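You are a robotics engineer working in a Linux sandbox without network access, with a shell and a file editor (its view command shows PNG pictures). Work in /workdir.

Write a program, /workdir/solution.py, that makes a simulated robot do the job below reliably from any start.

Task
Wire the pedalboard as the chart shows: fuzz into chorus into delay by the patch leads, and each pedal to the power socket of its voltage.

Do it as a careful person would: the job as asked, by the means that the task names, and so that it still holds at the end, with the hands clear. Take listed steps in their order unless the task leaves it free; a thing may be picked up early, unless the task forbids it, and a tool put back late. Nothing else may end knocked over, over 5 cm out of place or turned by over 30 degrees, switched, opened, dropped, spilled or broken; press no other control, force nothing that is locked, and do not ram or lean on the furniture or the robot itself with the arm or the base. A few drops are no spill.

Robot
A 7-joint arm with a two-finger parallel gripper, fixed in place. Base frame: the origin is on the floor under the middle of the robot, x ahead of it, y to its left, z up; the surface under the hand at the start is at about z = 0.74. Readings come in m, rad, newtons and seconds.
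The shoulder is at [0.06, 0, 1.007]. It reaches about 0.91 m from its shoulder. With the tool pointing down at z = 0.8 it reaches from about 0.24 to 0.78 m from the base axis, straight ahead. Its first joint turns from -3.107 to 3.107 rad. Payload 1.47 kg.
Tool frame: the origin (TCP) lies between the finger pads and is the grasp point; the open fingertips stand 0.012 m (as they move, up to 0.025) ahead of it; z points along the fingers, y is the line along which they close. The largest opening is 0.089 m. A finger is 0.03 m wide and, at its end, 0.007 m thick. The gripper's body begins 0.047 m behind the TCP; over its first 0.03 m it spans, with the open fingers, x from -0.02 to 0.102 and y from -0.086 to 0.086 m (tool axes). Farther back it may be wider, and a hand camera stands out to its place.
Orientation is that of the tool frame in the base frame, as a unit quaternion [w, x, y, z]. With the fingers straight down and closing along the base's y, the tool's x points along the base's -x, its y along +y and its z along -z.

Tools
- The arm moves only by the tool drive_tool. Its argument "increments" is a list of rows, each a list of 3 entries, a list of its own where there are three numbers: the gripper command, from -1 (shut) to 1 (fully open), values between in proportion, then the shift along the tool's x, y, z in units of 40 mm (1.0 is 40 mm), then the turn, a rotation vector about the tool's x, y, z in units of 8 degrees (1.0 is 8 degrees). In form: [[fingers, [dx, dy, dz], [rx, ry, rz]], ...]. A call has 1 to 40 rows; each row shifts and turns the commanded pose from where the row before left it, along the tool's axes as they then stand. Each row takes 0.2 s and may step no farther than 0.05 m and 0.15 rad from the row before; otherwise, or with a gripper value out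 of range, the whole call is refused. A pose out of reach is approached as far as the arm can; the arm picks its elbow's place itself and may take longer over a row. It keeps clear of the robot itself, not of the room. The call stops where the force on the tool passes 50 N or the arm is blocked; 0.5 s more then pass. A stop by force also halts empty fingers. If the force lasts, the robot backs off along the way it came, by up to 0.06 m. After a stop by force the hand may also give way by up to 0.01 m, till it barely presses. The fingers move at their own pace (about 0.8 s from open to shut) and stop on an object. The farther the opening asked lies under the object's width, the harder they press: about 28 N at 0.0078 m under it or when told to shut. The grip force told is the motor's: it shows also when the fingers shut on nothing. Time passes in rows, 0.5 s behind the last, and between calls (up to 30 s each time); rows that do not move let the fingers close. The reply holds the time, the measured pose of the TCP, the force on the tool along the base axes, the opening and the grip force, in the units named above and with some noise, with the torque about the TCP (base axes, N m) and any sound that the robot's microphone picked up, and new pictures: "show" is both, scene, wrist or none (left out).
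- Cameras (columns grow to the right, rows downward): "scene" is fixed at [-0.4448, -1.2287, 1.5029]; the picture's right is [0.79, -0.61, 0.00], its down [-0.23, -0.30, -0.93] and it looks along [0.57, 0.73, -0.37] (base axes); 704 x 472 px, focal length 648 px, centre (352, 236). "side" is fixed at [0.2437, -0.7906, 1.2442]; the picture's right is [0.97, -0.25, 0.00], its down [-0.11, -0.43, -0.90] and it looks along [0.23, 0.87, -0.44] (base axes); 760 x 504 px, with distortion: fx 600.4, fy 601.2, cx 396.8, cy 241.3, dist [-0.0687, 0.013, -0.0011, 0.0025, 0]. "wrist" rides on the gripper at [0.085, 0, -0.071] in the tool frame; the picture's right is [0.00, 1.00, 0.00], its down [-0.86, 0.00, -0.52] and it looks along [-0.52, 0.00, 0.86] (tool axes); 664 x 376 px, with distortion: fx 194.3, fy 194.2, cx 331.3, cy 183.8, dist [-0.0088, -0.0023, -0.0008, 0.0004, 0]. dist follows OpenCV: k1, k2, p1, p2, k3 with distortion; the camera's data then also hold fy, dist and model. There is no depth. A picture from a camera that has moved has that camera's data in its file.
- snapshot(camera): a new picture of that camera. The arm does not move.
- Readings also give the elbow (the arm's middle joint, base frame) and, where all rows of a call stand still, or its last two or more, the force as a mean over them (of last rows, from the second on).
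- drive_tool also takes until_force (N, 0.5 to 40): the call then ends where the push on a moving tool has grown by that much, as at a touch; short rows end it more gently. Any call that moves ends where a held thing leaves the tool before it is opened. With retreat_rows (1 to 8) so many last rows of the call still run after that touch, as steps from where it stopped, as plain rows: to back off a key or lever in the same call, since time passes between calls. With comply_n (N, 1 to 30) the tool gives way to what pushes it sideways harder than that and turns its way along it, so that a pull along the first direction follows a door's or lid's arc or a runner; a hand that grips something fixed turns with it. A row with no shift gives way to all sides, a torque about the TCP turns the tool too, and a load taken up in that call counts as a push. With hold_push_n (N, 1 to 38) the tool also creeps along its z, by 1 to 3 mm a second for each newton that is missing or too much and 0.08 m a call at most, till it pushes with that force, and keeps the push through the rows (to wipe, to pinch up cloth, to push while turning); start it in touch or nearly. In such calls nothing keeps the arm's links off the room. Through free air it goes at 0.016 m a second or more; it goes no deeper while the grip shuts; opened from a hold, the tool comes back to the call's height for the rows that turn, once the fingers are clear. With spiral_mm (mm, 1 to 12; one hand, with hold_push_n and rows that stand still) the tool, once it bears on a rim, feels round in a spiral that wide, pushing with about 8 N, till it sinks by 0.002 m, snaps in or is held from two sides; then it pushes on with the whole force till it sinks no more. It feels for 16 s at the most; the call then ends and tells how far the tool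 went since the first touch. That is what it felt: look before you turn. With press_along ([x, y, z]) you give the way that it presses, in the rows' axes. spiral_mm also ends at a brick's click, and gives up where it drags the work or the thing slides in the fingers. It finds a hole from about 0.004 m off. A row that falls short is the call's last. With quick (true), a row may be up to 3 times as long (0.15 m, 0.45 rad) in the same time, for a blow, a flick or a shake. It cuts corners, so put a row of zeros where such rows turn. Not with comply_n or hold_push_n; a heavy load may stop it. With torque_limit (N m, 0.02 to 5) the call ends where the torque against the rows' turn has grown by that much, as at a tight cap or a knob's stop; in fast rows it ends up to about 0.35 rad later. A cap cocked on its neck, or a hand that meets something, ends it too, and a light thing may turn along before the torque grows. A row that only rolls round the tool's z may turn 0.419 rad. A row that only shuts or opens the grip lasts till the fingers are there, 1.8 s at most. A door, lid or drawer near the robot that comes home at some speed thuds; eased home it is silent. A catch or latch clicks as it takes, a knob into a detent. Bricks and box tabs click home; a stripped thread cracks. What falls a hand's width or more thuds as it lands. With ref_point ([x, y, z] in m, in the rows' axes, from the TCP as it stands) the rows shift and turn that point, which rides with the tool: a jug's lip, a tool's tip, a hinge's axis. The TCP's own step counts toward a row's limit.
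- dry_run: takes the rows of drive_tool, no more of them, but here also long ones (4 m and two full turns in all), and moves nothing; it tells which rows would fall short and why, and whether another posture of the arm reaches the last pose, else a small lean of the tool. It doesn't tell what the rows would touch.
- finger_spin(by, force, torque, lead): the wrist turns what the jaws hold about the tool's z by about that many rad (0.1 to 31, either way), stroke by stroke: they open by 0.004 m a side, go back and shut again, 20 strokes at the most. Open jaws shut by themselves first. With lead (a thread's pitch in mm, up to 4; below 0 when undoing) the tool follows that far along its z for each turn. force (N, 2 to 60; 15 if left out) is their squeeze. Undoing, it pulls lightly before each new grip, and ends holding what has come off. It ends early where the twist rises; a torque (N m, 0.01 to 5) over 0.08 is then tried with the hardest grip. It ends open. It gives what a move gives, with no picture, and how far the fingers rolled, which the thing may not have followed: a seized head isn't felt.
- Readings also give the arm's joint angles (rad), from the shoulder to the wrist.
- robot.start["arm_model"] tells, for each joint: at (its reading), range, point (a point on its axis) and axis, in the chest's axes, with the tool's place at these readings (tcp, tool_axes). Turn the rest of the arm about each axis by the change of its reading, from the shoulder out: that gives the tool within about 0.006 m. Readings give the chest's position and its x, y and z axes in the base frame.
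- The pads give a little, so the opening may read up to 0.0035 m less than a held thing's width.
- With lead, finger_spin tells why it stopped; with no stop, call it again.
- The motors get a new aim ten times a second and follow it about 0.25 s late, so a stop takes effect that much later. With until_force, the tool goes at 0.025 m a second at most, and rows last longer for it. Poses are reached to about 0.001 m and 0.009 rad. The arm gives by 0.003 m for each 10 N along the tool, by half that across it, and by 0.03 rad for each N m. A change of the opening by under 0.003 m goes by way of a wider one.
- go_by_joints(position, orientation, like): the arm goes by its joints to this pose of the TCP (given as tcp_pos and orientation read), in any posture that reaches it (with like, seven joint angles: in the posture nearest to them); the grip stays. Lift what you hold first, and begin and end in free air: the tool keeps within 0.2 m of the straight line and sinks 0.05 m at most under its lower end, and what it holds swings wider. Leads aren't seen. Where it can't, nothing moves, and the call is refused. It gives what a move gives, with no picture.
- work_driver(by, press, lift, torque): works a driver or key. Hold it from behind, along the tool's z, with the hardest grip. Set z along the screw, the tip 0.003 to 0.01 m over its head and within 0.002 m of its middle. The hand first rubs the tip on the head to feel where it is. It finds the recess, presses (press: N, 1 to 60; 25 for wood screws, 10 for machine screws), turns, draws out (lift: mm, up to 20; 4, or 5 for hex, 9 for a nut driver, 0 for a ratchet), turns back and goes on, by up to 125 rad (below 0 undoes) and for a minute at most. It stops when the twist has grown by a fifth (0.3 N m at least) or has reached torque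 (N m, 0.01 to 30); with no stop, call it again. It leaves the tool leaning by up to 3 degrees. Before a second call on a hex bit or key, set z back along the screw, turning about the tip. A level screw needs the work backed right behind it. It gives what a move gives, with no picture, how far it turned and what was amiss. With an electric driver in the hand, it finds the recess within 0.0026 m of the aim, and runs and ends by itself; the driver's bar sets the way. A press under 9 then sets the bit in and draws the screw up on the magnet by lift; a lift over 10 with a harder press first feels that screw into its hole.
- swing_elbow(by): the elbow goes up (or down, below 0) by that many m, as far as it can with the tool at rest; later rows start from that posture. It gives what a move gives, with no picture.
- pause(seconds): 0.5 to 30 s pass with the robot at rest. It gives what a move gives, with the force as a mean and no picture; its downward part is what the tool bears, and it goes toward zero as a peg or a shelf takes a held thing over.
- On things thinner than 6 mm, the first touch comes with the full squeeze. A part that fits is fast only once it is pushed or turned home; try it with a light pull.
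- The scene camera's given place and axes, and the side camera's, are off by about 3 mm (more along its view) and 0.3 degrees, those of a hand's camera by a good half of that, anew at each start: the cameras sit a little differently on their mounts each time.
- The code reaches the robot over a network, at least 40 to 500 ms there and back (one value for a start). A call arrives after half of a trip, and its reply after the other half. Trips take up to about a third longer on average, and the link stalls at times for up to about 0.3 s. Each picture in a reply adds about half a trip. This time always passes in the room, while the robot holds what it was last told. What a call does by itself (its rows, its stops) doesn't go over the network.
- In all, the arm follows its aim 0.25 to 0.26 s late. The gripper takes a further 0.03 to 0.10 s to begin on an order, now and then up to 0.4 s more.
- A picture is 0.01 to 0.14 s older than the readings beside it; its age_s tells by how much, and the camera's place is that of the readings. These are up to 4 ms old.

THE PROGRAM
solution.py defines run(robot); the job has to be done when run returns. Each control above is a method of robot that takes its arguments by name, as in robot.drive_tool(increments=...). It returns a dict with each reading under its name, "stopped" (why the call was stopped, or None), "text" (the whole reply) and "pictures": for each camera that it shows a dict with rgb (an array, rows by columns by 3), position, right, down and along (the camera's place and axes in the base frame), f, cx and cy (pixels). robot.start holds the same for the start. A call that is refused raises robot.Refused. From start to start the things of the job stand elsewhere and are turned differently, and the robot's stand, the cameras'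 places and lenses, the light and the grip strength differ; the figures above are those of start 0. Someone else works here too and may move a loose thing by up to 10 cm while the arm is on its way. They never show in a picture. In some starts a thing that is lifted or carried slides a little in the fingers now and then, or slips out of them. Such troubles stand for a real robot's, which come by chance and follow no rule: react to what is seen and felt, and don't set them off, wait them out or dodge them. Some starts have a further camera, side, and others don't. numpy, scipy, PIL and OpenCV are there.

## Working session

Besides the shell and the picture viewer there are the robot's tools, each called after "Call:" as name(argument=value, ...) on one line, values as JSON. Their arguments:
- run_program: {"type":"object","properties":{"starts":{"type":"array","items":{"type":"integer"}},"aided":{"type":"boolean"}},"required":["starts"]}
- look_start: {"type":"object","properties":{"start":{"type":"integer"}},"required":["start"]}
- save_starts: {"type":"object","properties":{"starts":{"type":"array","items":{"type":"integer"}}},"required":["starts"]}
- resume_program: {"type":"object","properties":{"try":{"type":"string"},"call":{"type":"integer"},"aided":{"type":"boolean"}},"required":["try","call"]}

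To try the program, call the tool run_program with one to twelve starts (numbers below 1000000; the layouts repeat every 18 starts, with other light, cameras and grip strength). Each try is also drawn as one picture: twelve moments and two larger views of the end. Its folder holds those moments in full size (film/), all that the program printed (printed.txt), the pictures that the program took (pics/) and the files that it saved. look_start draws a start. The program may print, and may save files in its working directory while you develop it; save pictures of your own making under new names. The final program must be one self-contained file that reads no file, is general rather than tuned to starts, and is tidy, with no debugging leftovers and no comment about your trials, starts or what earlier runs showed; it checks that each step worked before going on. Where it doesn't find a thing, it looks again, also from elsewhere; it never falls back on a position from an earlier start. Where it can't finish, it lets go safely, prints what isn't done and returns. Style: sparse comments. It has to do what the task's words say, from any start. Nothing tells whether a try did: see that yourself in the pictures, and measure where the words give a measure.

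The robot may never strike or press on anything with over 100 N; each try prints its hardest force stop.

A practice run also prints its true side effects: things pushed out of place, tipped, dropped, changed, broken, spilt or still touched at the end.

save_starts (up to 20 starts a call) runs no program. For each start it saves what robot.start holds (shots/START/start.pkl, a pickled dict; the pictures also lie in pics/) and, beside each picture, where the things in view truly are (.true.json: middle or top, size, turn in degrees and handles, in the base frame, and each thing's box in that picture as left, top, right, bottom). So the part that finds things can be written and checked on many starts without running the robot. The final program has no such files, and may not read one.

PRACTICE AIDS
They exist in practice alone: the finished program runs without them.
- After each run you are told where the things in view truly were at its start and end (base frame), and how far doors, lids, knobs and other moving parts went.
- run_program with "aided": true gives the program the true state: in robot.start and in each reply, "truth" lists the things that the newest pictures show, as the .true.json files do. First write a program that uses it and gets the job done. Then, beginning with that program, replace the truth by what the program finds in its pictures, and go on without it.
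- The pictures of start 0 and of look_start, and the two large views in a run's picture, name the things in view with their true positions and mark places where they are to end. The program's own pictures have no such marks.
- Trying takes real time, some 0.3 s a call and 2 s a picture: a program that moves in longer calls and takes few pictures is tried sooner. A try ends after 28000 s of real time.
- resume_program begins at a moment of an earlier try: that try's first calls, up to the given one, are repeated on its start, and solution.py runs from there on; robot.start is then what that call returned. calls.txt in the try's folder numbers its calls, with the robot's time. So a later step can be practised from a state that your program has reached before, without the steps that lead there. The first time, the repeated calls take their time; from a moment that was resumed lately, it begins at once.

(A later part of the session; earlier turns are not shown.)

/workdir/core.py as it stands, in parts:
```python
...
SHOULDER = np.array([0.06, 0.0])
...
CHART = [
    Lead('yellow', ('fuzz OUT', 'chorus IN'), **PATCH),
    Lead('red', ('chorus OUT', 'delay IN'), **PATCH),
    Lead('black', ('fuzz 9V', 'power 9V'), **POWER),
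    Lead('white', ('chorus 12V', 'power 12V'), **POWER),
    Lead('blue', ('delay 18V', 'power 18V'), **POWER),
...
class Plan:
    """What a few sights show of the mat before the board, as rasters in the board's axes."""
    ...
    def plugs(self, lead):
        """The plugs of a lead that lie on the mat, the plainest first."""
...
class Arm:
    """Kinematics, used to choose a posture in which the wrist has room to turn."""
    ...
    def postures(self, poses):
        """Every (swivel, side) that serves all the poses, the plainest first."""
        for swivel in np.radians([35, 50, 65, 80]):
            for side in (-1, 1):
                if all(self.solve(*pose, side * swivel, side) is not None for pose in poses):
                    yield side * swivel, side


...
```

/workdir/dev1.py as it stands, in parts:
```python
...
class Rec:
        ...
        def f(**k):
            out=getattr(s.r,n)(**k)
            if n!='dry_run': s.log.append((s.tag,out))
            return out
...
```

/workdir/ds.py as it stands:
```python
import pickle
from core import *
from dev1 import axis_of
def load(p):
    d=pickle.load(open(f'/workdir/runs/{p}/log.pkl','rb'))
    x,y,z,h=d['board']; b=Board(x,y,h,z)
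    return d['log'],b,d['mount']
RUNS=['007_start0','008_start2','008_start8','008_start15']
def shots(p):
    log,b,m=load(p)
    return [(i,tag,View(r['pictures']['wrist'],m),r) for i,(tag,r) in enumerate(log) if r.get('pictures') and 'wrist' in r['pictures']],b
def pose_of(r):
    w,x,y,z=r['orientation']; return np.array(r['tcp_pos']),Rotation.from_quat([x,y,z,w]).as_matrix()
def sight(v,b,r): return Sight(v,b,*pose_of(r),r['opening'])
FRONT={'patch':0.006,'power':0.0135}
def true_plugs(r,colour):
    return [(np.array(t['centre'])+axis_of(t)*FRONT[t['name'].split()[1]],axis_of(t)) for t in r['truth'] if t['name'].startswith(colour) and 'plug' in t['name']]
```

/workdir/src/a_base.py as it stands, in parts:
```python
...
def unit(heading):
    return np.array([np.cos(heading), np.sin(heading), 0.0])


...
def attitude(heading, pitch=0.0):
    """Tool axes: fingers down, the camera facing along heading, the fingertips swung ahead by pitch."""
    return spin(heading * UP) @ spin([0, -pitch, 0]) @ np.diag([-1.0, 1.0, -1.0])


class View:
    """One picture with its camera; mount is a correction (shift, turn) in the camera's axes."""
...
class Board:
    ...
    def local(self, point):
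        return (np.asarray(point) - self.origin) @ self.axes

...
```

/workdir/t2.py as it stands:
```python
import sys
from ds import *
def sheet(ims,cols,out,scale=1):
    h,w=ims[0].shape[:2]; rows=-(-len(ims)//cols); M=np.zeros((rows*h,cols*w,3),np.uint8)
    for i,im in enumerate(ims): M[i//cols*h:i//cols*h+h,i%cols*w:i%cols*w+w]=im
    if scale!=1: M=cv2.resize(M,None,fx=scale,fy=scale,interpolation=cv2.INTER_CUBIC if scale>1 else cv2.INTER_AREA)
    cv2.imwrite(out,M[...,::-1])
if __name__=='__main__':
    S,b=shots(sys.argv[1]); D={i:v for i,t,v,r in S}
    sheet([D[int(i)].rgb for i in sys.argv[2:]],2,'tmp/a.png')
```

```bash
cd /workdir; for s in 2 12 15; do echo == $s; cat runs/009_start$s/printed.txt | cut -c1-170; done
```

```text
== 2
   28 survey [0.4743 0.4132 0.7395] 45.26 [-0.3, -0.2, -2.2, 5.7, 0.4, 4.4]
   56 yellow [-134, 60, 6] -17 like 0.81 err 2.3; [-119, 110, 7] -17 like 0.79 err 0.9
   56   -> chorus IN [-155, 66] body 0.26 {'0B': 0.26, '0c': 0.63, '1B': 0.32, '1c': 0.49}
   70   took open 14.8 tip z 4.3 F [-0.0, 0.4, 0.5]
   84   laid [-145, 16] 26
   90 yellow [-123, 16, 7] -2 like 0.82 err 1.1; [-119, 110, 7] -1 like 0.80 err 0.4
   90   -> chorus IN [-141, 17] body 0.00 {'0B': 0.0, '0c': 0.47, '1B': 0.12, '1c': 0.58}
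  101   took open 14.4 tip z 1.5 F [-0.2, -0.3, 0.1]
  124   push True depth 30.3 snap stopped in row 27
  134 yellow [-112, 119, 7] 42 like 0.82 err 0.3
  134   -> fuzz OUT [-129, 104] body 0.16 {'0B': 0.16, '0c': 0.54}
  150   took open 13.8 tip z 1.3 F [0.2, 0.2, -0.0]
  162   IN-HAND tip off [-1.8, -0.4, 0.3] axis [-1.0, -0.0, 0.02]
  177   push True depth 28.1 snap stopped in row 26
  187 red [-66, -115, 7] 4 like 0.84 err 1.0; [-69, -64, 7] 3 like 0.84 err 0.9
  187   -> delay IN [-84, -117] body 0.00 {'0B': 0.0, '0c': 0.47, '1B': 0.39, '1c': 0.47}
  201   took open 14.6 tip z 1.5 F [-0.3, -0.0, 0.1]
  220   push True depth 30.8 snap stopped in row 27
  229 red [-64, -54, 7] 26 like 0.84 err 1.7
  229   -> chorus OUT [-84, -63] body 0.04 {'0B': 0.04, '0c': 0.47}
  248   took open 14.2 tip z 0.8 F [0.1, -0.2, 0.1]
  273   push True depth 29.9 snap stopped in row 27
  292   follow True (4, 5) [-0.5, 0.3] 0.02
  292 black [-69, 260, 6] 8 like 0.67 err 0.5; [-61, 209, 6] 8 like 0.65 err 1.0
  292   -> power 9V [-79, 206] body 0.00 {'1B': 0.0, '1c': 0.47, '0B': 0.35, '0c': 0.47}
  302   took open 12.0 tip z 2.1 F [0.3, 0.1, 0.2]
  323   push True depth 9.9 snap stopped in row 14
  333 black [-68, 266, 6] 32 like 0.68 err 0.5
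  333   -> fuzz 9V [-83, 256] body 0.01 {'0B': 0.01, '0c': 0.47}
  342   took open 11.9 tip z 2.1 F [0.1, 0.1, -0.0]
  362   push True depth 10.0 snap stopped in row 13
  371 white [-51, 31, 7] -24 like 0.79 err 0.3; [-27, 77, 7] -27 like 0.74 err 0.5
  371   -> chorus 12V [-67, 38] body 0.00 {'0B': 0.0, '0c': 0.47, '1B': 2.15, '1c': 2.76}
  382   took open 12.3 tip z 0.8 F [0.0, 0.3, -0.1]
  405   push True depth 10.2 snap stopped in row 14
  413 white [-5, 78, 8] -19 like 0.64 err 2.3
  413   -> SHIFT [-125, 98] cable 2.46 {'0B': 4.22, '0c': 2.46}
white lead: the fingers do not get down to the lead
  434   follow True (2, 4) [0.1, 0.1] -0.0
  434 white [-6, 77, 8] -20 like 0.66 err 1.9
  434   -> SHIFT [-125, 97] cable 1.67 {'0B': 4.33, '0c': 2.07}
white lead: the fingers do not get down to the lead
  455   follow True (2, 4) [-0.0, 0.1] 0.0
  455 white [-6, 77, 8] -20 like 0.65 err 2.2
  455   -> SHIFT [-125, 97] cable 1.70 {'0B': 4.37, '0c': 2.5}
white lead: the fingers do not get down to the lead
  475   follow True (2, 4) [-0.3, -0.1] 0.0
  475 white [-5, 77, 8] -20 like 0.67 err 2.4
  475   -> SHIFT [-82, 101] cable 2.66 {'0B': 4.4, '0c': 2.66}
white lead: the fingers do not get down to the lead
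  494 white [-5, 77, 8] -20 like 0.65 err 2.3
  494   -> SHIFT [-106, 102] cable 2.14 {'0B': 4.41, '0c': 2.14}
white lead: the fingers do not get down to the lead
  515   follow True (2, 4) [0.2, 0.1] -0.0
  515 white [-5, 77, 8] -20 like 0.67 err 2.2
  515   -> SHIFT [-106, 101] cable 1.82 {'0B': 4.41, '0c': 2.22}
white lead: the fingers do not get down to the lead
  535   follow True (2, 4) [0.0, 0.1] -0.0
  535 white [-5, 77, 8] -20 like 0.65 err 2.1
  535   -> SHIFT [-70, 99] cable 2.79 {'0B': 4.41, '0c': 2.79}
white lead: the fingers do not get down to the lead
  554   follow True (2, 4) [-0.0, -0.1] 0.0
  554 white [-5, 77, 8] -20 like 0.66 err 2.3
  554   -> SHIFT [-86, 101] cable 1.32 {'0B': 4.43, '0c': 1.72}
  566   took open 3.4 tip z 0.8 F [0.4, 0.2, 0.4]
  576   laid [-116, 41] 32
  586 white [-35, 79, 7] 10 like 0.74 err 0.9
  586   -> power 12V [-60, 75] body 0.16 {'0B': 0.16, '0c': 0.47}
  596   took open 11.9 tip z 1.0 F [-0.2, 0.1, 0.3]
  613   push True depth 9.6 snap stopped in row 13
  622 blue [-68, -268, 7] 15 like 0.84 err 0.9; [-82, -218, 6] 15 like 0.83 err 0.6
  622   -> power 18V [-99, -223] body 0.00 {'0B': 0.35, '0c': 0.47, '1B': 0.0, '1c': 0.47}
  643   took open 11.9 tip z 1.0 F [-0.1, 0.0, 0.2]
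  672   push True depth 9.4 snap stopped in row 13
  682 blue [-96, -232, 7] -74 like 0.83 err 0.7
  682   -> delay 18V [-100, -215] body 0.03 {'0B': 0.03, '0c': 0.48}
  703   took open 11.6 tip z 1.1 F [-0.0, 0.2, -0.1]
  730   push True depth 9.8 snap stopped in row 14
{'fuzz OUT': np.float64(-0.002), 'chorus IN': np.float64(-0.002), 'chorus OUT': np.float64(-0.002), 'delay IN': np.float64(-0.002), 'fuzz 9V': None, 'power 9V': np.float6
calls 355 time 747.3
== 12
   59 survey [0.4327 0.515  0.74  ] 44.44 [-1.8, -1.9, -2.9, 4.7, -0.9, 2.8]
   95 yellow [-88, 77, 8] 17 like 0.83 err 1.5; [-104, 126, 7] 17 like 0.83 err 0.6
   95   -> fuzz OUT [-121, 121] body 0.00 {'0B': 0.36, '0c': 0.48, '1B': 0.0, '1c': 0.47}
  107   took open 14.6 tip z 0.8 F [0.0, -0.0, -0.0]
  134   push True depth 30.2 snap stopped in row 27
  145 yellow [-70, 54, 8] -30 like 0.83 err 1.5
  145   -> chorus IN [-93, 67] body 0.08 {'0B': 0.08, '0c': 0.47}
  160   took open 14.2 tip z 1.3 F [0.1, 0.2, -0.2]
  171   IN-HAND tip off [0.2, 0.5, -4.1] axis [-1.0, 0.01, -0.07]
  177   IN-HAND tip off [0.5, 0.9, -4.4] axis [-1.0, 0.02, -0.07]
  188   push False depth 16.8 None stopped in row 20
  203   push True depth 29.5 snap stopped in row 27
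  214 red [-107, -155, 8] -5 like 0.84 err 1.0; [-102, -103, 8] -5 like 0.83 err 1.1
  214   -> chorus OUT [-120, -102] body 0.03 {'0B': 1.0, '0c': 0.84, '1B': 0.25, '1c': 0.47}
  226   took open 14.4 tip z 0.8 F [0.2, -0.2, 0.2]
  253   push True depth 30.7 snap stopped in row 27
  264 red [-84, -195, 7] -26 like 0.84 err 1.4
  264   -> SHIFT [-153, -158] cable 0.52 {'0B': 1.81, '0c': 0.52}
  276   took open 3.5 tip z 0.9 F [0.2, 0.1, 0.1]
  286   laid [-153, -108] 10
  296 red [-60, -193, 7] -36 like 0.84 err 1.3
  296   -> SHIFT [-104, -160] cable 0.51 {'0B': 0.71, '0c': 0.51}
  313   took open 6.2 tip z 1.0 F [0.2, 0.1, -0.0]
  326   laid [-184, -260] 15
  332 red [-155, -309, 8] -66 like 0.83 err 1.7
  332   -> delay IN [-163, -289] body 0.04 {'0B': 0.04, '0c': 0.47}
  348   took open 14.0 tip z 1.2 F [-0.1, 0.0, 0.1]
  381   push True depth 30.9 snap stopped in row 27
  393 black [-64, 285, 7] -2 like 0.63 err 0.7; [-66, 234, 7] -2 like 0.62 err 1.2
  393   -> power 9V [-84, 235] body 0.00 {'1B': 0.0, '1c': 0.47, '0B': 0.29, '0c': 0.47}
  407   took open 11.9 tip z 1.6 F [-0.2, -0.1, 0.0]
  433   push True depth 9.6 snap stopped in row 13
black lead: no posture of the arm serves
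black lead: no posture of the arm serves
black lead: no posture of the arm serves
black lead: no posture of the arm serves
black lead: no posture of the arm serves
black lead: no posture of the arm serves
black lead: no posture of the arm serves
black lead: no posture of the arm serves
black lead: no posture of the arm serves
black lead: no posture of the arm serves
black lead: no posture of the arm serves
black lead: no posture of the arm serves
black lead: no posture of the arm serves
  452 white [-86, -67, 7] -1 like 0.77 err 1.4; [-84, -15, 10] -3 like 0.59 err 3.8
  452   -> chorus 12V [-104, -67] body 0.00 {'0B': 0.16, '0c': 0.47, '1B': 3.63, '1c': 0.54}
  463   took open 12.0 tip z 2.0 F [-0.1, -0.1, 0.0]
  486   push True depth 9.9 snap stopped in row 13
  496 white [-65, 1, 7] 6 like 0.76 err 1.3
  496   -> power 12V [-83, -1] body 0.54 {'0B': 0.54, '0c': 0.55}
  512   took open 11.5 tip z 0.8 F [-0.2, -0.1, -0.0]
  525   IN-HAND tip off [-2.1, -0.0, 0.2] axis [-1.0, -0.0, -0.0]
  530   push True depth 8.1 snap stopped in row 14
  541 blue [-74, -286, 7] -33 like 0.84 err 1.3; [-43, -241, 6] -34 like 0.83 err 1.4
  541   -> delay 18V [-89, -276] body 0.00 {'0B': 0.29, '0c': 0.47, '1B': 0.39, '1c': 0.5}
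  556   took open 11.9 tip z 0.6 F [-0.1, -0.1, -0.1]
  583   push True depth 10.5 snap stopped in row 14
  593 blue [-50, -235, 7] -56 like 0.78 err 1.0
  593   -> SHIFT [-131, -142] cable 0.68 {'0B': 0.86, '0c': 0.68}
  608   took open 2.8 tip z 0.9 F [0.0, -0.1, 0.1]
  620   laid [-171, -222] 26
  627 blue [-35, -234, 6] -27 like 0.80 err 0.6
  627   -> SHIFT [-122, -193] cable 0.57 {'0B': 1.0, '0c': 0.57}
  640   took open 2.9 tip z 0.4 F [-0.0, -0.2, 0.0]
  651   laid [-192, -263] 18
  662 blue [-84, -259, 7] -47 like 0.82 err 1.0
  662   -> power 18V [-97, -246] body 0.04 {'0B': 0.04, '0c': 0.68}
  675   took open 12.2 tip z 1.9 F [-0.0, -0.3, 0.1]
  708   push True depth 10.9 snap no stop
Traceback (most recent call last):
  File "/workdir/dev3.py", line 59, in run
    try: j.work()
         ~~~~~~^^
  File "/workdir/core.py", line 981, in work
    print(self.inspect([name for lead in CHART for name in lead.sockets]))
          ~~~~~~~~~~~~^^^^^^^^^^^^^^^^^^^^^^^^^^^^^^^^^^^^^^^^^^^^^^^^^^^
  File "/workdir/dev3.py", line 20, in g
    try: out=f(job,*a,**k)
             ~^^^^^^^^^^^^
  File "/workdir/core.py", line 818, in inspect
    sights = self.sights_from([(-0.05, y, 0.18) for y in span])
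  File "/workdir/core.py", line 722, in sights_from
    self.prepare(poses)
    ~~~~~~~~~~~~^^^^^^^
  File "/workdir/core.py", line 699, in prepare
    self.hand.prepare(poses, [self.board.point([-0.12, y, 0.24]) for y in (left, 0.0, -0.15)])
    ~~~~~~~~~~~~~~~~~^^^^^^^^^^^^^^^^^^^^^^^^^^^^^^^^^^^^^^^^^^^^^^^^^^^^^^^^^^^^^^^^^^^^^^^^^
  File "/workdir/core.py", line 681, in prepare
    raise Setback('no posture of the arm serves')
core.Setback: no posture of the arm serves
calls 302 time 712.7
== 15
   28 survey [0.4206 0.462  0.7406] 43.22 [-0.1, 0.4, -0.7, -1.8, -0.6, 2.7]
   56 yellow [-90, 71, 8] 30 like 0.83 err 1.5; [-117, 116, 8] 30 like 0.83 err 1.5
   56   -> fuzz OUT [-132, 107] body 0.00 {'0B': 0.68, '0c': 0.53, '1B': 0.0, '1c': 0.47}
   69   took open 14.6 tip z 1.8 F [-0.2, 0.1, -0.1]
   96   push True depth 30.3 snap stopped in row 27
  106 yellow [-66, 49, 8] -31 like 0.83 err 1.6
  106   -> chorus IN [-82, 58] body 0.03 {'0B': 0.03, '0c': 0.47}
  120   took open 14.3 tip z 1.7 F [-0.0, -0.2, 0.1]
  147   push True depth 30.2 snap stopped in row 27
  156 red [-100, -143, 8] 14 like 0.84 err 1.4; [-113, -93, 8] 14 like 0.84 err 1.2
  156   -> delay IN [-117, -148] body 0.00 {'0B': 0.1, '0c': 0.47, '1B': 0.29, '1c': 0.49}
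  174   took open 14.5 tip z 2.2 F [0.0, -0.2, 0.1]
  198   push True depth 30.5 snap stopped in row 27
  209 red [-76, -57, 9] 28 like 0.81 err 2.4
  209   -> SHIFT [-127, -85] cable 0.48 {'0B': 1.4, '0c': 0.48}
  229   took open 3.8 tip z 0.9 F [0.1, 0.2, 0.1]
  240   laid [-147, -145] -28
  254 red [-64, -82, 8] 37 like 0.82 err 1.4
  254   -> chorus OUT [-85, -98] body 0.08 {'0B': 0.08, '0c': 0.47}
  275   took open 14.1 tip z 2.4 F [0.3, -0.1, -0.1]
  303   push True depth 31.0 snap stopped in row 28
  322 black [-57, 234, 6] 2 like 0.68 err 0.7; [-55, 182, 6] 2 like 0.62 err 0.5
  322   -> fuzz 9V [-75, 233] body 0.00 {'1B': 1.18, '1c': 0.48, '0B': 0.34, '0c': 0.47}
  337   took open 12.0 tip z 0.9 F [-0.1, 0.1, 0.2]
  357   push True depth 10.4 snap stopped in row 14
  366 black [-48, 178, 5] 7 like 0.61 err 0.6
  366   -> SHIFT [-116, 171] cable 0.52 {'0B': 2.47, '0c': 0.52}
  379   took open 2.8 tip z 0.7 F [-0.4, 0.0, -0.0]
  389   laid [-136, 211] 22
  395 black [-48, 235, 7] 40 like 0.60 err 1.7
  395   -> SHIFT [-119, 183] cable 0.55 {'0B': 0.84, '0c': 0.55}
  408   took open 3.1 tip z -0.1 F [0.2, 0.2, 0.0]
  417   laid [-179, 213] -10
  424 black [-76, 228, 7] 24 like 0.61 err 2.9
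  424   -> SHIFT [-121, 208] cable 0.47 {'0B': 0.59, '0c': 0.47}
  439   took open 2.9 tip z -0.3 F [0.0, 0.1, 0.2]
  448   laid [-171, 188] 9
  454 black [-93, 190, 6] 12 like 0.64 err 1.2
  454   -> power 9V [-111, 186] body 0.03 {'0B': 0.43, '0c': 0.48}
  466   took open 11.8 tip z 1.0 F [-0.0, -0.0, -0.3]
  488   push True depth 9.5 snap stopped in row 14
  497 white [-61, 15, 6] 19 like 0.76 err 1.4; [-51, -17, 7] 27 like 0.72 err 1.3
  497   -> power 12V [-78, 10] body 0.00 {'1B': 3.0, '1c': 0.51, '0B': 0.21, '0c': 0.57}
  511   took open 12.1 tip z 0.4 F [0.0, -0.0, 0.1]
  533   push True depth 10.2 snap stopped in row 13
  543 white [-37, -21, 6] 21 like 0.70 err 1.0
  543   -> SHIFT [-113, -46] cable 0.54 {'0B': 3.17, '0c': 0.54}
  555   took open 2.6 tip z 0.9 F [-0.0, 0.0, 0.4]
  565   laid [-183, -56] -16
  574 white [-80, -84, 7] -11 like 0.78 err 1.5
  574   -> chorus 12V [-98, -81] body 0.03 {'0B': 0.03, '0c': 0.47}
  586   took open 12.0 tip z 0.7 F [0.0, 0.1, -0.0]
  604   push True depth 9.7 snap stopped in row 13
  614 blue [-110, -230, 7] 40 like 0.84 err 1.4; [-76, -269, 7] 40 like 0.83 err 1.8
  614   -> power 18V [-124, -242] body 0.00 {'1B': 0.58, '1c': 0.52, '0B': 0.0, '0c': 0.47}
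  636   took open 12.1 tip z 1.7 F [-0.1, -0.3, 0.1]
  667   push True depth 9.7 snap stopped in row 13
  678 blue [-101, -233, 7] -74 like 0.82 err 2.3
  678   -> delay 18V [-106, -216] body 0.01 {'0B': 0.01, '0c': 0.56}
  702   took open 11.6 tip z 2.3 F [-0.2, -0.3, 0.0]
  730   push True depth 8.8 snap stopped in row 13
{'fuzz OUT': np.float64(-0.002), 'chorus IN': np.float64(-0.002), 'chorus OUT': np.float64(-0.002), 'delay IN': np.float64(-0.002), 'fuzz 9V': None, 'power 9V': None, 'ch
calls 349 time 748.6
```

```bash
cd /workdir; cat > t13.py <<'E'
from ds import *
from t2 import sheet
def held(p):
    log,b,m=load(p); out=[]
    for i,(t,r) in enumerate(log):
        if t=='note' and r['kind']=='held':
            rep=log[i-1][1]; tcp,ax=pose_of(rep); lead=next(l for l in CHART if l.colour==r['colour'])
            T=true_plugs(rep,lead.colour)
            if not T: continue
            n,a=min(T,key=lambda t:np.linalg.norm(t[0]-tcp))
            out.append(dict(run=p,i=i-1,view=View(rep['pictures']['wrist'],m),rep=rep,tcp=tcp,axes=ax,lead=lead,tip=r['tip'],nose=n,axis=a,board=b))
    return out
R9=['009_start0','009_start2','009_start12','009_start15']
if __name__=='__main__':
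    H=held('009_start0')+held('009_start12')
    ims=[]
    for k,h in enumerate(H):
        print(k,h['i'],h['lead'].colour,np.round((h['axes'].T@(h['nose']-h['tcp']))*1000,1),np.round(h['axes'].T@h['axis'],2)) if k%3==1 else 0
    for k in [0,1,2,9,10,11,12,13,14,21,22,23,33,34,35,42,43,44]:
        h=H[k]; ims.append(h['view'].rgb[130:270,331-45:331+45])
    sheet(ims,6,'tmp/a.png',3)
E
python3 t13.py
```

```text
1 28 yellow [-18.9   0.4  20.3] [-1.  0. -0.]
4 52 yellow [-17.6  -0.3  18.2] [-1.    0.01  0.  ]
7 91 red [-18.4   0.2  19. ] [-1.    0.01 -0.  ]
10 112 red [-23.8   0.4  21. ] [-1.   -0.01 -0.04]
13 364 white [-18.    0.2  19.8] [-1. -0.  0.]
16 504 white [-18.5  -0.2  20.7] [-1. -0.  0.]
19 529 blue [-16.8   0.4  20.9] [-1.   -0.01 -0.  ]
22 556 blue [-18.2  -0.5  22.1] [-0.99 -0.06  0.16]
25 611 blue [-17.2  -0.4  20.5] [-0.99 -0.04  0.12]
28 651 blue [-19.3  -0.9  20.2] [-1.   -0.04  0.06]
31 36 yellow [-17.6  -0.2  18.7] [-1.    0.   -0.01]
34 61 yellow [-26.1   0.1  17.4] [-1.    0.01 -0.07]
37 90 red [-17.    0.3  18.9] [-1.   -0.01 -0.  ]
40 145 red [-20.6  -0.1  19.6] [-1.  0.  0.]
43 168 black [-17.2   0.2  20.6] [-1.    0.01  0.  ]
46 191 white [-18.7  -0.1  21.2] [-1.   -0.01 -0.02]
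49 216 white [-19.2   0.6  19.7] [-1.    0.01  0.  ]
52 237 blue [-17.3   0.7  19.9] [-1.    0.01  0.  ]
55 290 blue [-17.5  -0.   20.5] [-1.    0.01  0.  ]
```

View /workdir/tmp/a.png

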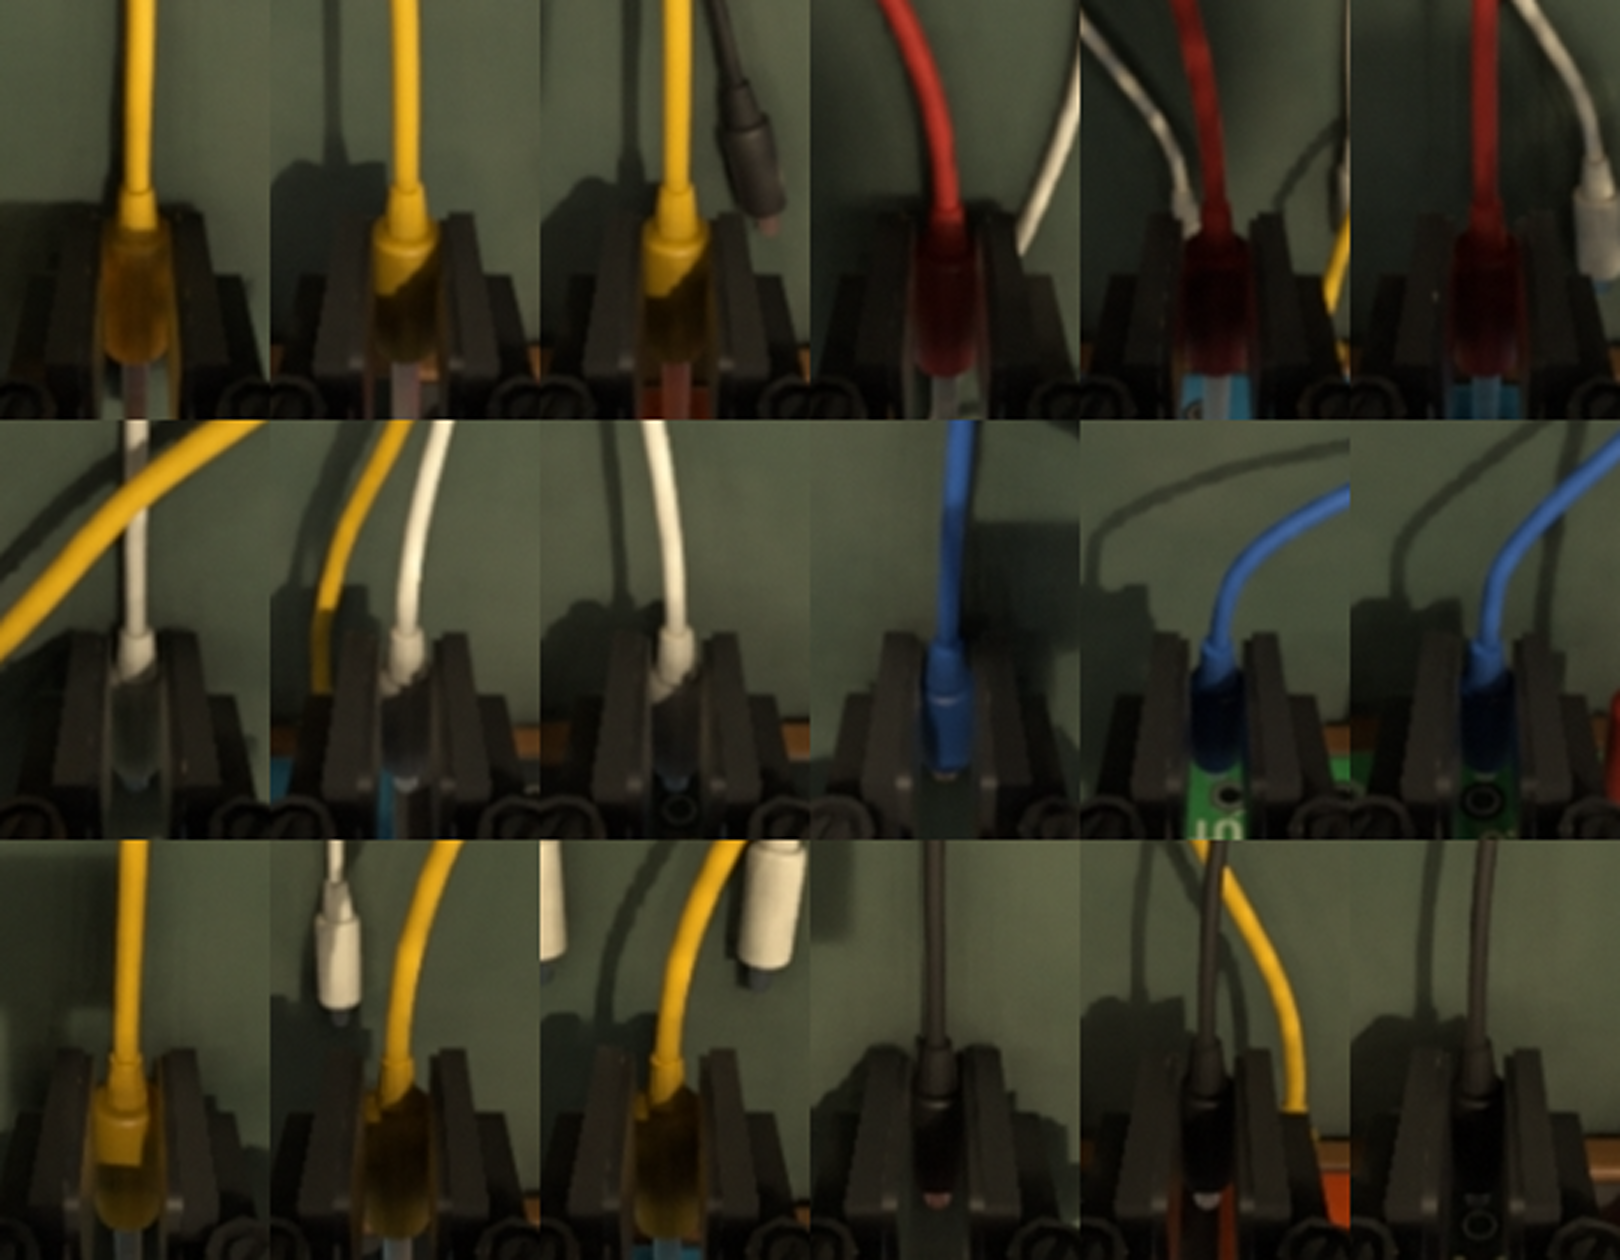

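```bash
cd /workdir; cat > t14.py <<'E'
import sys
from ds import *
def show(p,t0,t1,col):
    log,b,m=load(p)
    for i,(t,r) in enumerate(log):
        if t=='note': continue
        if t0<r['time']<t1:
            s=''
            if r.get('pictures') and 'truth' in r:
                T=true_plugs(r,col)
                if T:
                    n,a=min(T,key=lambda t:np.linalg.norm(t[0]-r['tcp_pos'])); s='nose %s axis %s'%(np.round(b.local(n)*1000,1),np.round(a@b.axes,2))
            print(i,t[:6],r['time'],np.round(b.local(r['tcp_pos'])*1000,1),np.round(np.array(r['wrist_force'])@b.axes,1),np.round(np.array(r['moment'])@b.axes,2),r['opening'],r.get('heard') or '',(r['stopped'] or '')[8:17],s)
if __name__=='__main__': show(sys.argv[1],float(sys.argv[2]),float(sys.argv[3]),sys.argv[4])
E
python3 t14.py 009_start0 1585 1666 blue; echo; python3 t14.py 009_start0 1722 1778 blue; echo;  python3 t14.py 009_start12 144 205 yellow
```

```text
542 locate 1585.8 [ -79.6 -278.5  117.5] [-0.9 -0.5  0.8] [ 0.01 -0.02 -0.01] 0.0203   nose [-109.7 -245.3    6. ] axis [ 0.37 -0.92 -0.14]
543 locate 1588.1 [-132.4 -187.6  129.6] [ 0.1 -0.5 -0.5] [-0.01  0.05  0.06] 0.0203   nose [-109.7 -245.3    6. ] axis [ 0.37 -0.92 -0.14]
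545  1593.7 [-119.3 -146.3  237.9] [0.6 0.  0. ] [-0.04  0.03  0.  ] 0.0203   
546  1601.1 [-120.3 -149.9  239.5] [ 0.8  1.  -0.6] [-0.02 -0.   -0.01] 0.0203   
547 take 1603.7 [-113.3 -234.1   87.8] [-0.3  0.6 -0.7] [-0.01 -0.    0.04] 0.0203   nose [-109.7 -245.3    6. ] axis [ 0.37 -0.92 -0.14]
548 take 1607.0 [-117.8 -229.4   41.1] [ 0.3 -0.7 -0.3] [0.05 0.02 0.03] 0.0203   
549 take 1608.6 [-117.2 -228.4   43.7] [0.6 0.1 0.1] [ 0.    0.   -0.03] 0.0203   
550 take 1610.9 [-116.9 -228.4   27.4] [-0.3  0.5 -0.6] [0.01 0.01 0.  ] 0.0203   
551 take 1612.5 [-117.1 -228.4   27.6] [ 0.9 -0.3  0.1] [-0.03 -0.    0.05] 0.0116   
552 plug_i 1614.0 [-117.1 -228.4   27.6] [-0.3  0.1  0. ] [ 0.   -0.02 -0.03] 0.0116   nose [-110.9 -245.4    5.7] axis [ 0.35 -0.92 -0.16]
554 plug_i 1623.2 [ -84.7 -236.4   84. ] [-0.3  0.2  0.2] [ 0.03 -0.01  0.02] 0.0116   
555 plug_i 1628.0 [ -63.  -241.5   83.8] [-0.4 -0.   0. ] [ 0.   -0.02 -0.03] 0.0116   
556 plug_i 1629.3 [ -63.1 -241.6   83.8] [-0.2  0.1 -0.4] [ 0.02 -0.01  0.  ] 0.0116   nose [ -44.9 -241.9   61.7] axis [ 0.99 -0.06 -0.16]
558 plug_i 1633.9 [ -35.3 -201.5   60.1] [ 0.3  0.6 -0.6] [ 0.01  0.01 -0.02] 0.0116   
559 plug_i 1635.3 [ -35.3 -201.6   60.4] [0.6 0.4 0.7] [ 0.02 -0.01 -0.04] 0.0116   nose [ -16.7 -202.3   38.7] axis [ 0.99 -0.04 -0.16]
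561 plug_i 1637.0 [ -31.7 -201.7   60.6] [-0.9 -0.4  0.4] [-0.01  0.01 -0.01] 0.0116   
562 plug_i 1638.5 [ -30.9 -201.9   59.5] [ 0.1  0.4 -1.2] [-0.01 -0.01  0.  ] 0.0116   
563 plug_i 1639.9 [ -31.5 -202.9   59.3] [ 0.9 -0.3 -0.9] [ 0.01 -0.01 -0.02] 0.0116   
564 plug_i 1641.2 [ -31.8 -201.    59.4] [ 0.8  0.1 -0.6] [ 0.01  0.02 -0.01] 0.0116   
565 push_h 1644.3 [ -22.3 -202.    61.1] [0.5 0.4 0.2] [-0.02 -0.03 -0.02] 0.0116  in row 11 
566 plug_i 1646.5 [ -32.7 -202.    59.7] [-0.2  0.1  0.2] [0.02 0.   0.03] 0.0116   
567 plug_i 1647.9 [ -31.7 -202.5   61.9] [-0.4 -1.  -0.7] [-0.03  0.01 -0.01] 0.0116   
568 plug_i 1649.2 [ -31.  -201.7   62. ] [-0.5 -0.6 -0.5] [-0.01  0.03  0.01] 0.0116   
569 plug_i 1650.5 [ -31.4 -201.7   61.9] [ 0.3  0.3 -0.2] [-0.03 -0.    0.  ] 0.0116   
570 push_h 1654.0 [ -21.9 -201.7   61. ] [-0.6  0.4  1.3] [ 0.01 -0.01 -0.01] 0.0116  in row 12 
571 plug_i 1656.2 [ -34.2 -201.3   62.4] [-0.5  0.3  0. ] [-0.02  0.03  0.02] 0.0116   
572 plug_i 1657.5 [ -31.3 -202.4   56.9] [-0.4 -0.1  0.6] [-0.02 -0.    0.01] 0.0116   
573 plug_i 1658.9 [ -30.7 -201.5   58.1] [-0.3  1.   0.2] [-0.04  0.01 -0.03] 0.0116   
574 plug_i 1660.4 [ -31.5 -202.5   58.1] [ 1.1 -0.2  0.1] [ 0.   -0.05  0.02] 0.0116   
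575 plug_i 1661.8 [ -31.7 -202.4   56.9] [ 0.1 -0.1 -0.4] [ 0.   -0.03  0.02] 0.0116   
576 push_h 1664.8 [ -26.3 -202.4   58.5] [-2.7 -1.1  3.2] [-0.02  0.01 -0.05] 0.0116  in row 10 

597 locate 1722.4 [ -77.7 -257.8  119.3] [ 0.7 -1.1 -0.5] [0.03 0.   0.01] 0.0197   nose [-128.1 -217.8    6.2] axis [ 0.43 -0.89 -0.12]
598 locate 1724.9 [-152.2 -357.   128.5] [ 1.8  0.8 -0.3] [ 0.02 -0.02  0.02] 0.0197   nose [-128.1 -217.8    6.2] axis [ 0.43 -0.89 -0.12]
600  1731.0 [-117.7 -150.9  240.1] [-0.  -1.3 -0.8] [ 0.08 -0.03 -0.03] 0.0197   
601  1732.4 [-120.3 -150.1  240. ] [ 0.2 -0.2  0.1] [ 0.02  0.04 -0.02] 0.0197   
602 take 1735.1 [-134.4 -207.7   85.9] [-0.2 -0.7  0. ] [ 0.   -0.01  0.02] 0.0206   nose [-128.1 -217.8    6.2] axis [ 0.43 -0.89 -0.12]
603 take 1738.4 [-134.  -202.6   43. ] [ 0.1 -0.2  0.3] [ 0.02 -0.02  0.05] 0.0206   
604 take 1739.9 [-135.8 -201.4   44. ] [ 0.5 -0.3  0.1] [ 0.    0.   -0.03] 0.0206   
605 take 1742.1 [-136.2 -201.7   25.9] [ 0.9  0.  -0.3] [-0.    0.03  0.01] 0.0206   
606 take 1744.2 [-136.2 -201.6   26. ] [1.2 0.2 0.2] [-0.02  0.04 -0.01] 0.0117   
607 plug_i 1745.5 [-136.2 -201.6   26. ] [-0.5  0.1  0.4] [-0.01 -0.   -0.03] 0.0117   nose [-128.4 -217.9    5.2] axis [ 0.42 -0.9  -0.12]
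609 plug_i 1754.8 [ -90.5 -176.6   84.1] [-0.5  0.4 -1.1] [ 0.02 -0.05  0.02] 0.0117   
610 plug_i 1759.1 [ -62.8 -162.1   84.6] [-0.3  0.3 -1. ] [-0.01 -0.    0.  ] 0.0117   
611 plug_i 1760.5 [ -62.8 -162.2   84.7] [-0.   0.4 -1.4] [-0.01 -0.01  0.  ] 0.0117   nose [ -45.6 -162.6   64.2] axis [ 0.99 -0.04 -0.12]
613 plug_i 1765.2 [ -34.3 -202.4   57.7] [-0.1 -0.  -0.7] [ 0.02  0.03 -0.01] 0.0117   
614 plug_i 1766.5 [ -34.5 -202.4   57.8] [-0.2 -0.4 -0.2] [ 0.02  0.01 -0.04] 0.0117   nose [ -16.6 -203.3   37.2] axis [ 0.99 -0.04 -0.12]
616 plug_i 1768.2 [ -32.4 -201.9   58.1] [-0.9 -0.4 -0.6] [-0.01 -0.02 -0.02] 0.0117   
617 plug_i 1769.6 [ -32.3 -201.8   57.9] [-0.4 -1.1 -1. ] [ 0.01  0.02 -0.02] 0.0117   
618 plug_i 1770.9 [ -32.  -203.3   57.9] [ 0.3  0.4 -1. ] [-0.01 -0.01 -0.01] 0.0117   
619 plug_i 1772.3 [ -32.5 -202.1   58. ] [ 0.7 -1.8  0.5] [ 0.02 -0.05  0.01] 0.0117   
620 push_h 1775.8 [ -21.4 -201.9   59.1] [ 0.7 -0.2  0.9] [-0.01 -0.03  0.  ] 0.0117  in row 12 

50 locate 144.9 [-115.3    4.6  128.2] [-0.6  0.1  0.1] [-0.01 -0.02  0.05] 0.0202   nose [-70.6  54.9   7. ] axis [ 0.86 -0.51 -0.  ]
52 take 150.8 [-84.3  62.9  87.2] [-0.1  0.1 -0.6] [-0.04 -0.01  0.  ] 0.0226   nose [-70.6  54.9   7. ] axis [ 0.86 -0.51 -0.  ]
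53 take 154.0 [-92.   67.9  42.6] [ 0.4 -0.3  0.3] [0.04 0.03 0.02] 0.0226   
54 take 155.3 [-92.6  66.8  43.8] [ 0.7  0.1 -0.2] [0.03 0.03 0.02] 0.0226   
55 take 156.7 [-92.6  66.9  42.8] [ 0.9  0.1 -0.6] [-0.03 -0.    0.  ] 0.0226   
56 take 158.8 [-92.8  66.4  26.2] [ 0.1 -0.1  0. ] [-0.02 -0.01 -0.01] 0.0226   
57 take 160.4 [-92.9  66.4  26.3] [-0.3 -1.1 -0.1] [-0.01 -0.01 -0.02] 0.0142   
58 plug_i 161.7 [-92.9  66.4  26.3] [ 0.3  0.5 -0.3] [-0.01 -0.01 -0.02] 0.0142   nose [-70.5  53.6   7. ] axis [ 0.87 -0.49 -0.  ]
60 plug_i 169.7 [-90.9   2.9  85. ] [ 0.4 -0.8 -0.4] [-0.01  0.01 -0.01] 0.0142   
61 plug_i 171.1 [-91.1   2.8  84.9] [ 0.6  0.2 -0.4] [0.01 0.01 0.03] 0.0142   nose [-65.    2.9  67.4] axis [1.   0.01 0.07]
63 plug_i 175.8 [-63.5 -36.5  58. ] [ 0.2 -0.2  0.1] [-0.01 -0.02  0.  ] 0.0142   
64 plug_i 177.1 [-63.7 -36.7  58.2] [ 0.8  0.3 -0.8] [-0.05 -0.01 -0.01] 0.0142   nose [-37.7 -36.4  41.4] axis [1.   0.03 0.07]
66 plug_i 178.7 [-59.1 -37.7  56.8] [-0.1  0.6 -0.3] [-0.01 -0.02 -0.02] 0.0142   
67 plug_i 180.1 [-59.9 -37.1  57.9] [-0.4  0.2  0.5] [ 0.   -0.03  0.01] 0.0142   
68 plug_i 181.5 [-60.6 -37.6  56.8] [-0.5  1.1 -0.5] [-0.01 -0.    0.  ] 0.0142   
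69 plug_i 182.9 [-59.2 -37.6  57.8] [-0.1 -0.1 -0.9] [ 0.03 -0.01 -0.01] 0.0142   
70 push_h 187.8 [-38.6 -36.8  54.9] [-1.3  0.8 -2.3] [0.02 0.32 0.04] 0.0142  in row 20 
71 plug_i 191.1 [-61.1 -37.3  57.1] [-0.9 -0.4  0.4] [ 0.02  0.01 -0.02] 0.0142   
72 plug_i 192.4 [-60.1 -38.   59.1] [ 0.4  0.4 -1. ] [-0.01  0.01  0.  ] 0.0142   
73 plug_i 193.8 [-59.6 -37.5  60.1] [-0.7  0.7 -0.8] [-0.01 -0.02 -0.03] 0.0142   
74 plug_i 195.1 [-59.8 -37.2  58.8] [-0.9  0.4  0.1] [-0.04  0.02 -0.01] 0.0142   
75 plug_i 196.5 [-59.7 -37.2  60. ] [ 0.1  0.6 -1. ] [ 0.01  0.01 -0.02] 0.0142   
76 push_h 203.0 [-26.1 -36.8  57. ] [-0.2  0.6 -3.1] [ 0.05  0.15 -0.01] 0.0142 snap in row 27 
77 let_go 204.4 [-25.3 -37.7  59.6] [ 0.9 -0.2 -0.5] [0.01 0.01 0.01] 0.0216   
```

```bash
cd /workdir; nproc; free -g | head -2; cat > t15.py <<'E'
from ds import *
import time
log,b,m=load('009_start12'); arm=Arm(log[0][1])
print(arm.limits.round(2).tolist()); print(arm.points.round(3).tolist(), arm.tcp)
for z in (0.766,0.8,0.85,0.87,0.92,0.98):
  out=[]
  for br in (-0.6,0,0.6,1.0,1.35):
    ok=[r for r in np.arange(0.2,0.78,0.01) if any(arm.postures([(np.r_[SHOULDER,z]+r*unit(br),attitude(br))]))]
    out.append('%.2f-%.2f(%d)'%(min(ok),max(ok),round((max(ok)-min(ok))/0.01)+1-len(ok)))
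  print(z,out)
E
python3 t15.py; python3 - <<'E'
import sys; sys.path.insert(0,'/workdir')
from ds import *
log,b,m=load('009_start0')
r=log[0][1]
for t in r['truth']:
    print(t['name'],np.round(b.local(t.get('centre',t.get('top')))*1000))
E
```

```text
2
               total        used        free      shared  buff/cache   available
Mem:               3           0           3           0           0           3
[[-3.05, 3.05], [-2.02, 2.06], [-3.05, 3.05], [-0.05, 3.16], [-3.05, 3.05], [-1.66, 3.11], [-3.05, 3.05]]
[[0.06, 0.0, 1.007], [0.06, 0.0, 1.007], [0.06, -0.004, 1.3], [0.062, 0.049, 1.301], [0.077, 0.399, 1.313], [0.077, 0.399, 1.313], [0.08, 0.475, 1.216]] [0.0801 0.4753 1.0664]
0.766 ['0.21-0.72(0)', '0.21-0.72(0)', '0.21-0.72(0)', '0.21-0.72(0)', '0.21-0.72(0)']
0.8 ['0.21-0.72(0)', '0.21-0.72(0)', '0.21-0.72(0)', '0.21-0.72(0)', '0.21-0.72(0)']
0.85 ['0.20-0.71(0)', '0.20-0.71(0)', '0.20-0.71(0)', '0.20-0.71(0)', '0.20-0.71(0)']
0.87 ['0.20-0.71(0)', '0.20-0.71(0)', '0.20-0.71(0)', '0.20-0.71(0)', '0.20-0.71(0)']
0.92 ['0.20-0.70(0)', '0.20-0.70(0)', '0.20-0.70(0)', '0.20-0.70(0)', '0.20-0.70(0)']
0.98 ['0.20-0.68(0)', '0.20-0.68(0)', '0.20-0.68(0)', '0.20-0.68(0)', '0.20-0.68(0)']
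yellow patch lead [-192.   12.    3.]
yellow patch plug [-92.  95.   7.]
yellow patch plug [-68.  49.   7.]
red patch lead [-234. -104.    3.]
red patch plug [-105.  -94.    7.]
red patch plug [-112. -147.    7.]
black power lead [-175.  172.    2.]
black power plug [-76. 231.   6.]
black power plug [-61. 181.   6.]
white power lead [-137.  -88.    3.]
white power plug [-35. -32.   6.]
white power plug [-25. -83.   6.]
blue power lead [-158. -212.    2.]
blue power plug [ -50. -252.    6.]
blue power plug [ -79. -295.    6.]
pedalboard [81. -2. 41.]
```

```bash
cd /workdir; cat > t16.py <<'E'
from ds import *
log,b,m=load('009_start0')
S=[(i,t,v,r) for i,t,v,r in shots('009_start0')[0] if 1000<r['time']<1112]
for i,t,v,r in S: print(i,t,r['time'],np.round(b.local(v.origin)*1000))
E
python3 t16.py
```

```text
311 locate 1002.2 [-108.    3.  202.]
312 locate 1004.6 [-50. -82. 190.]
313 locate 1007.1 [-109. -165.  199.]
314 locate 1011.3 [-276. -238.  223.]
315 locate 1014.0 [-281.  -80.  218.]
316 locate 1016.8 [-281.   78.  221.]
317 locate 1019.4 [-281.  238.  221.]
320 locate 1033.8 [-116.    3.  200.]
321 locate 1036.1 [-57. -81. 188.]
322 locate 1038.5 [-115. -169.  204.]
323 locate 1042.8 [-199. -240.  241.]
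324 locate 1045.5 [-200.  -79.  239.]
325 locate 1048.4 [-200.   76.  243.]
326 locate 1051.3 [-202.  243.  239.]
329 locate 1062.3 [-100.  239.  201.]
330 locate 1065.0 [-100.   83.  199.]
331 locate 1067.7 [-100.  -81.  202.]
332 locate 1070.3 [-102. -241.  201.]
333 locate 1077.3 [-108. -166.  199.]
334 locate 1079.7 [-48. -79. 190.]
335 locate 1082.0 [-110.    2.  201.]
336 locate 1086.7 [-281.  239.  222.]
337 locate 1089.3 [-279.   79.  221.]
338 locate 1092.2 [-280.  -78.  219.]
339 locate 1094.8 [-279. -241.  221.]
340 locate 1106.4 [-122. -167.  203.]
341 locate 1108.8 [-61. -84. 189.]
342 locate 1111.1 [-122.    1.  200.]
```

```bash
cd /workdir; cat > t16.py <<'E'
from ds import *
log,b,m=load('009_start0')
S={i:(v,r) for i,t,v,r in shots('009_start0')[0]}
for idx in ([323,324,325,326],[329,330,331,332],[336,337,338,339]):
    plan=Plan(b,[sight(S[i][0],b,S[i][1]) for i in idx])
    for lead in CHART[2:]:
        print(idx[0],lead.colour,[(np.round(b.local(p.nose)*1000).tolist(),round(p.like,2)) for p in plan.plugs(lead)])
E
python3 t16.py; python3 t2.py 009_start0 337 339 325 330
```

```text
323 black [([-64.0, 235.0, 6.0], 0.55), ([-50.0, 185.0, 7.0], 0.53)]
323 white [([-14.0, -81.0, 8.0], 0.72), ([-36.0, -26.0, 7.0], 0.65)]
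323 blue [([-39.0, -259.0, 7.0], 0.82), ([-67.0, -303.0, 6.0], 0.8)]
329 black [([-64.0, 235.0, 7.0], 0.67), ([-48.0, 185.0, 6.0], 0.58)]
329 white [([-14.0, -80.0, 8.0], 0.75), ([-36.0, -26.0, 7.0], 0.71)]
329 blue [([-67.0, -303.0, 6.0], 0.84), ([-38.0, -259.0, 6.0], 0.84)]
336 black [([-332.0, 109.0, 6.0], 0.71), ([-321.0, -105.0, 6.0], 0.66), ([-64.0, 234.0, 7.0], 0.63), ([-51.0, 185.0, 8.0], 0.61)]
336 white [([-13.0, -81.0, 8.0], 0.67), ([-36.0, -27.0, 7.0], 0.58)]
336 blue [([-39.0, -259.0, 7.0], 0.82), ([-68.0, -302.0, 8.0], 0.79)]
```

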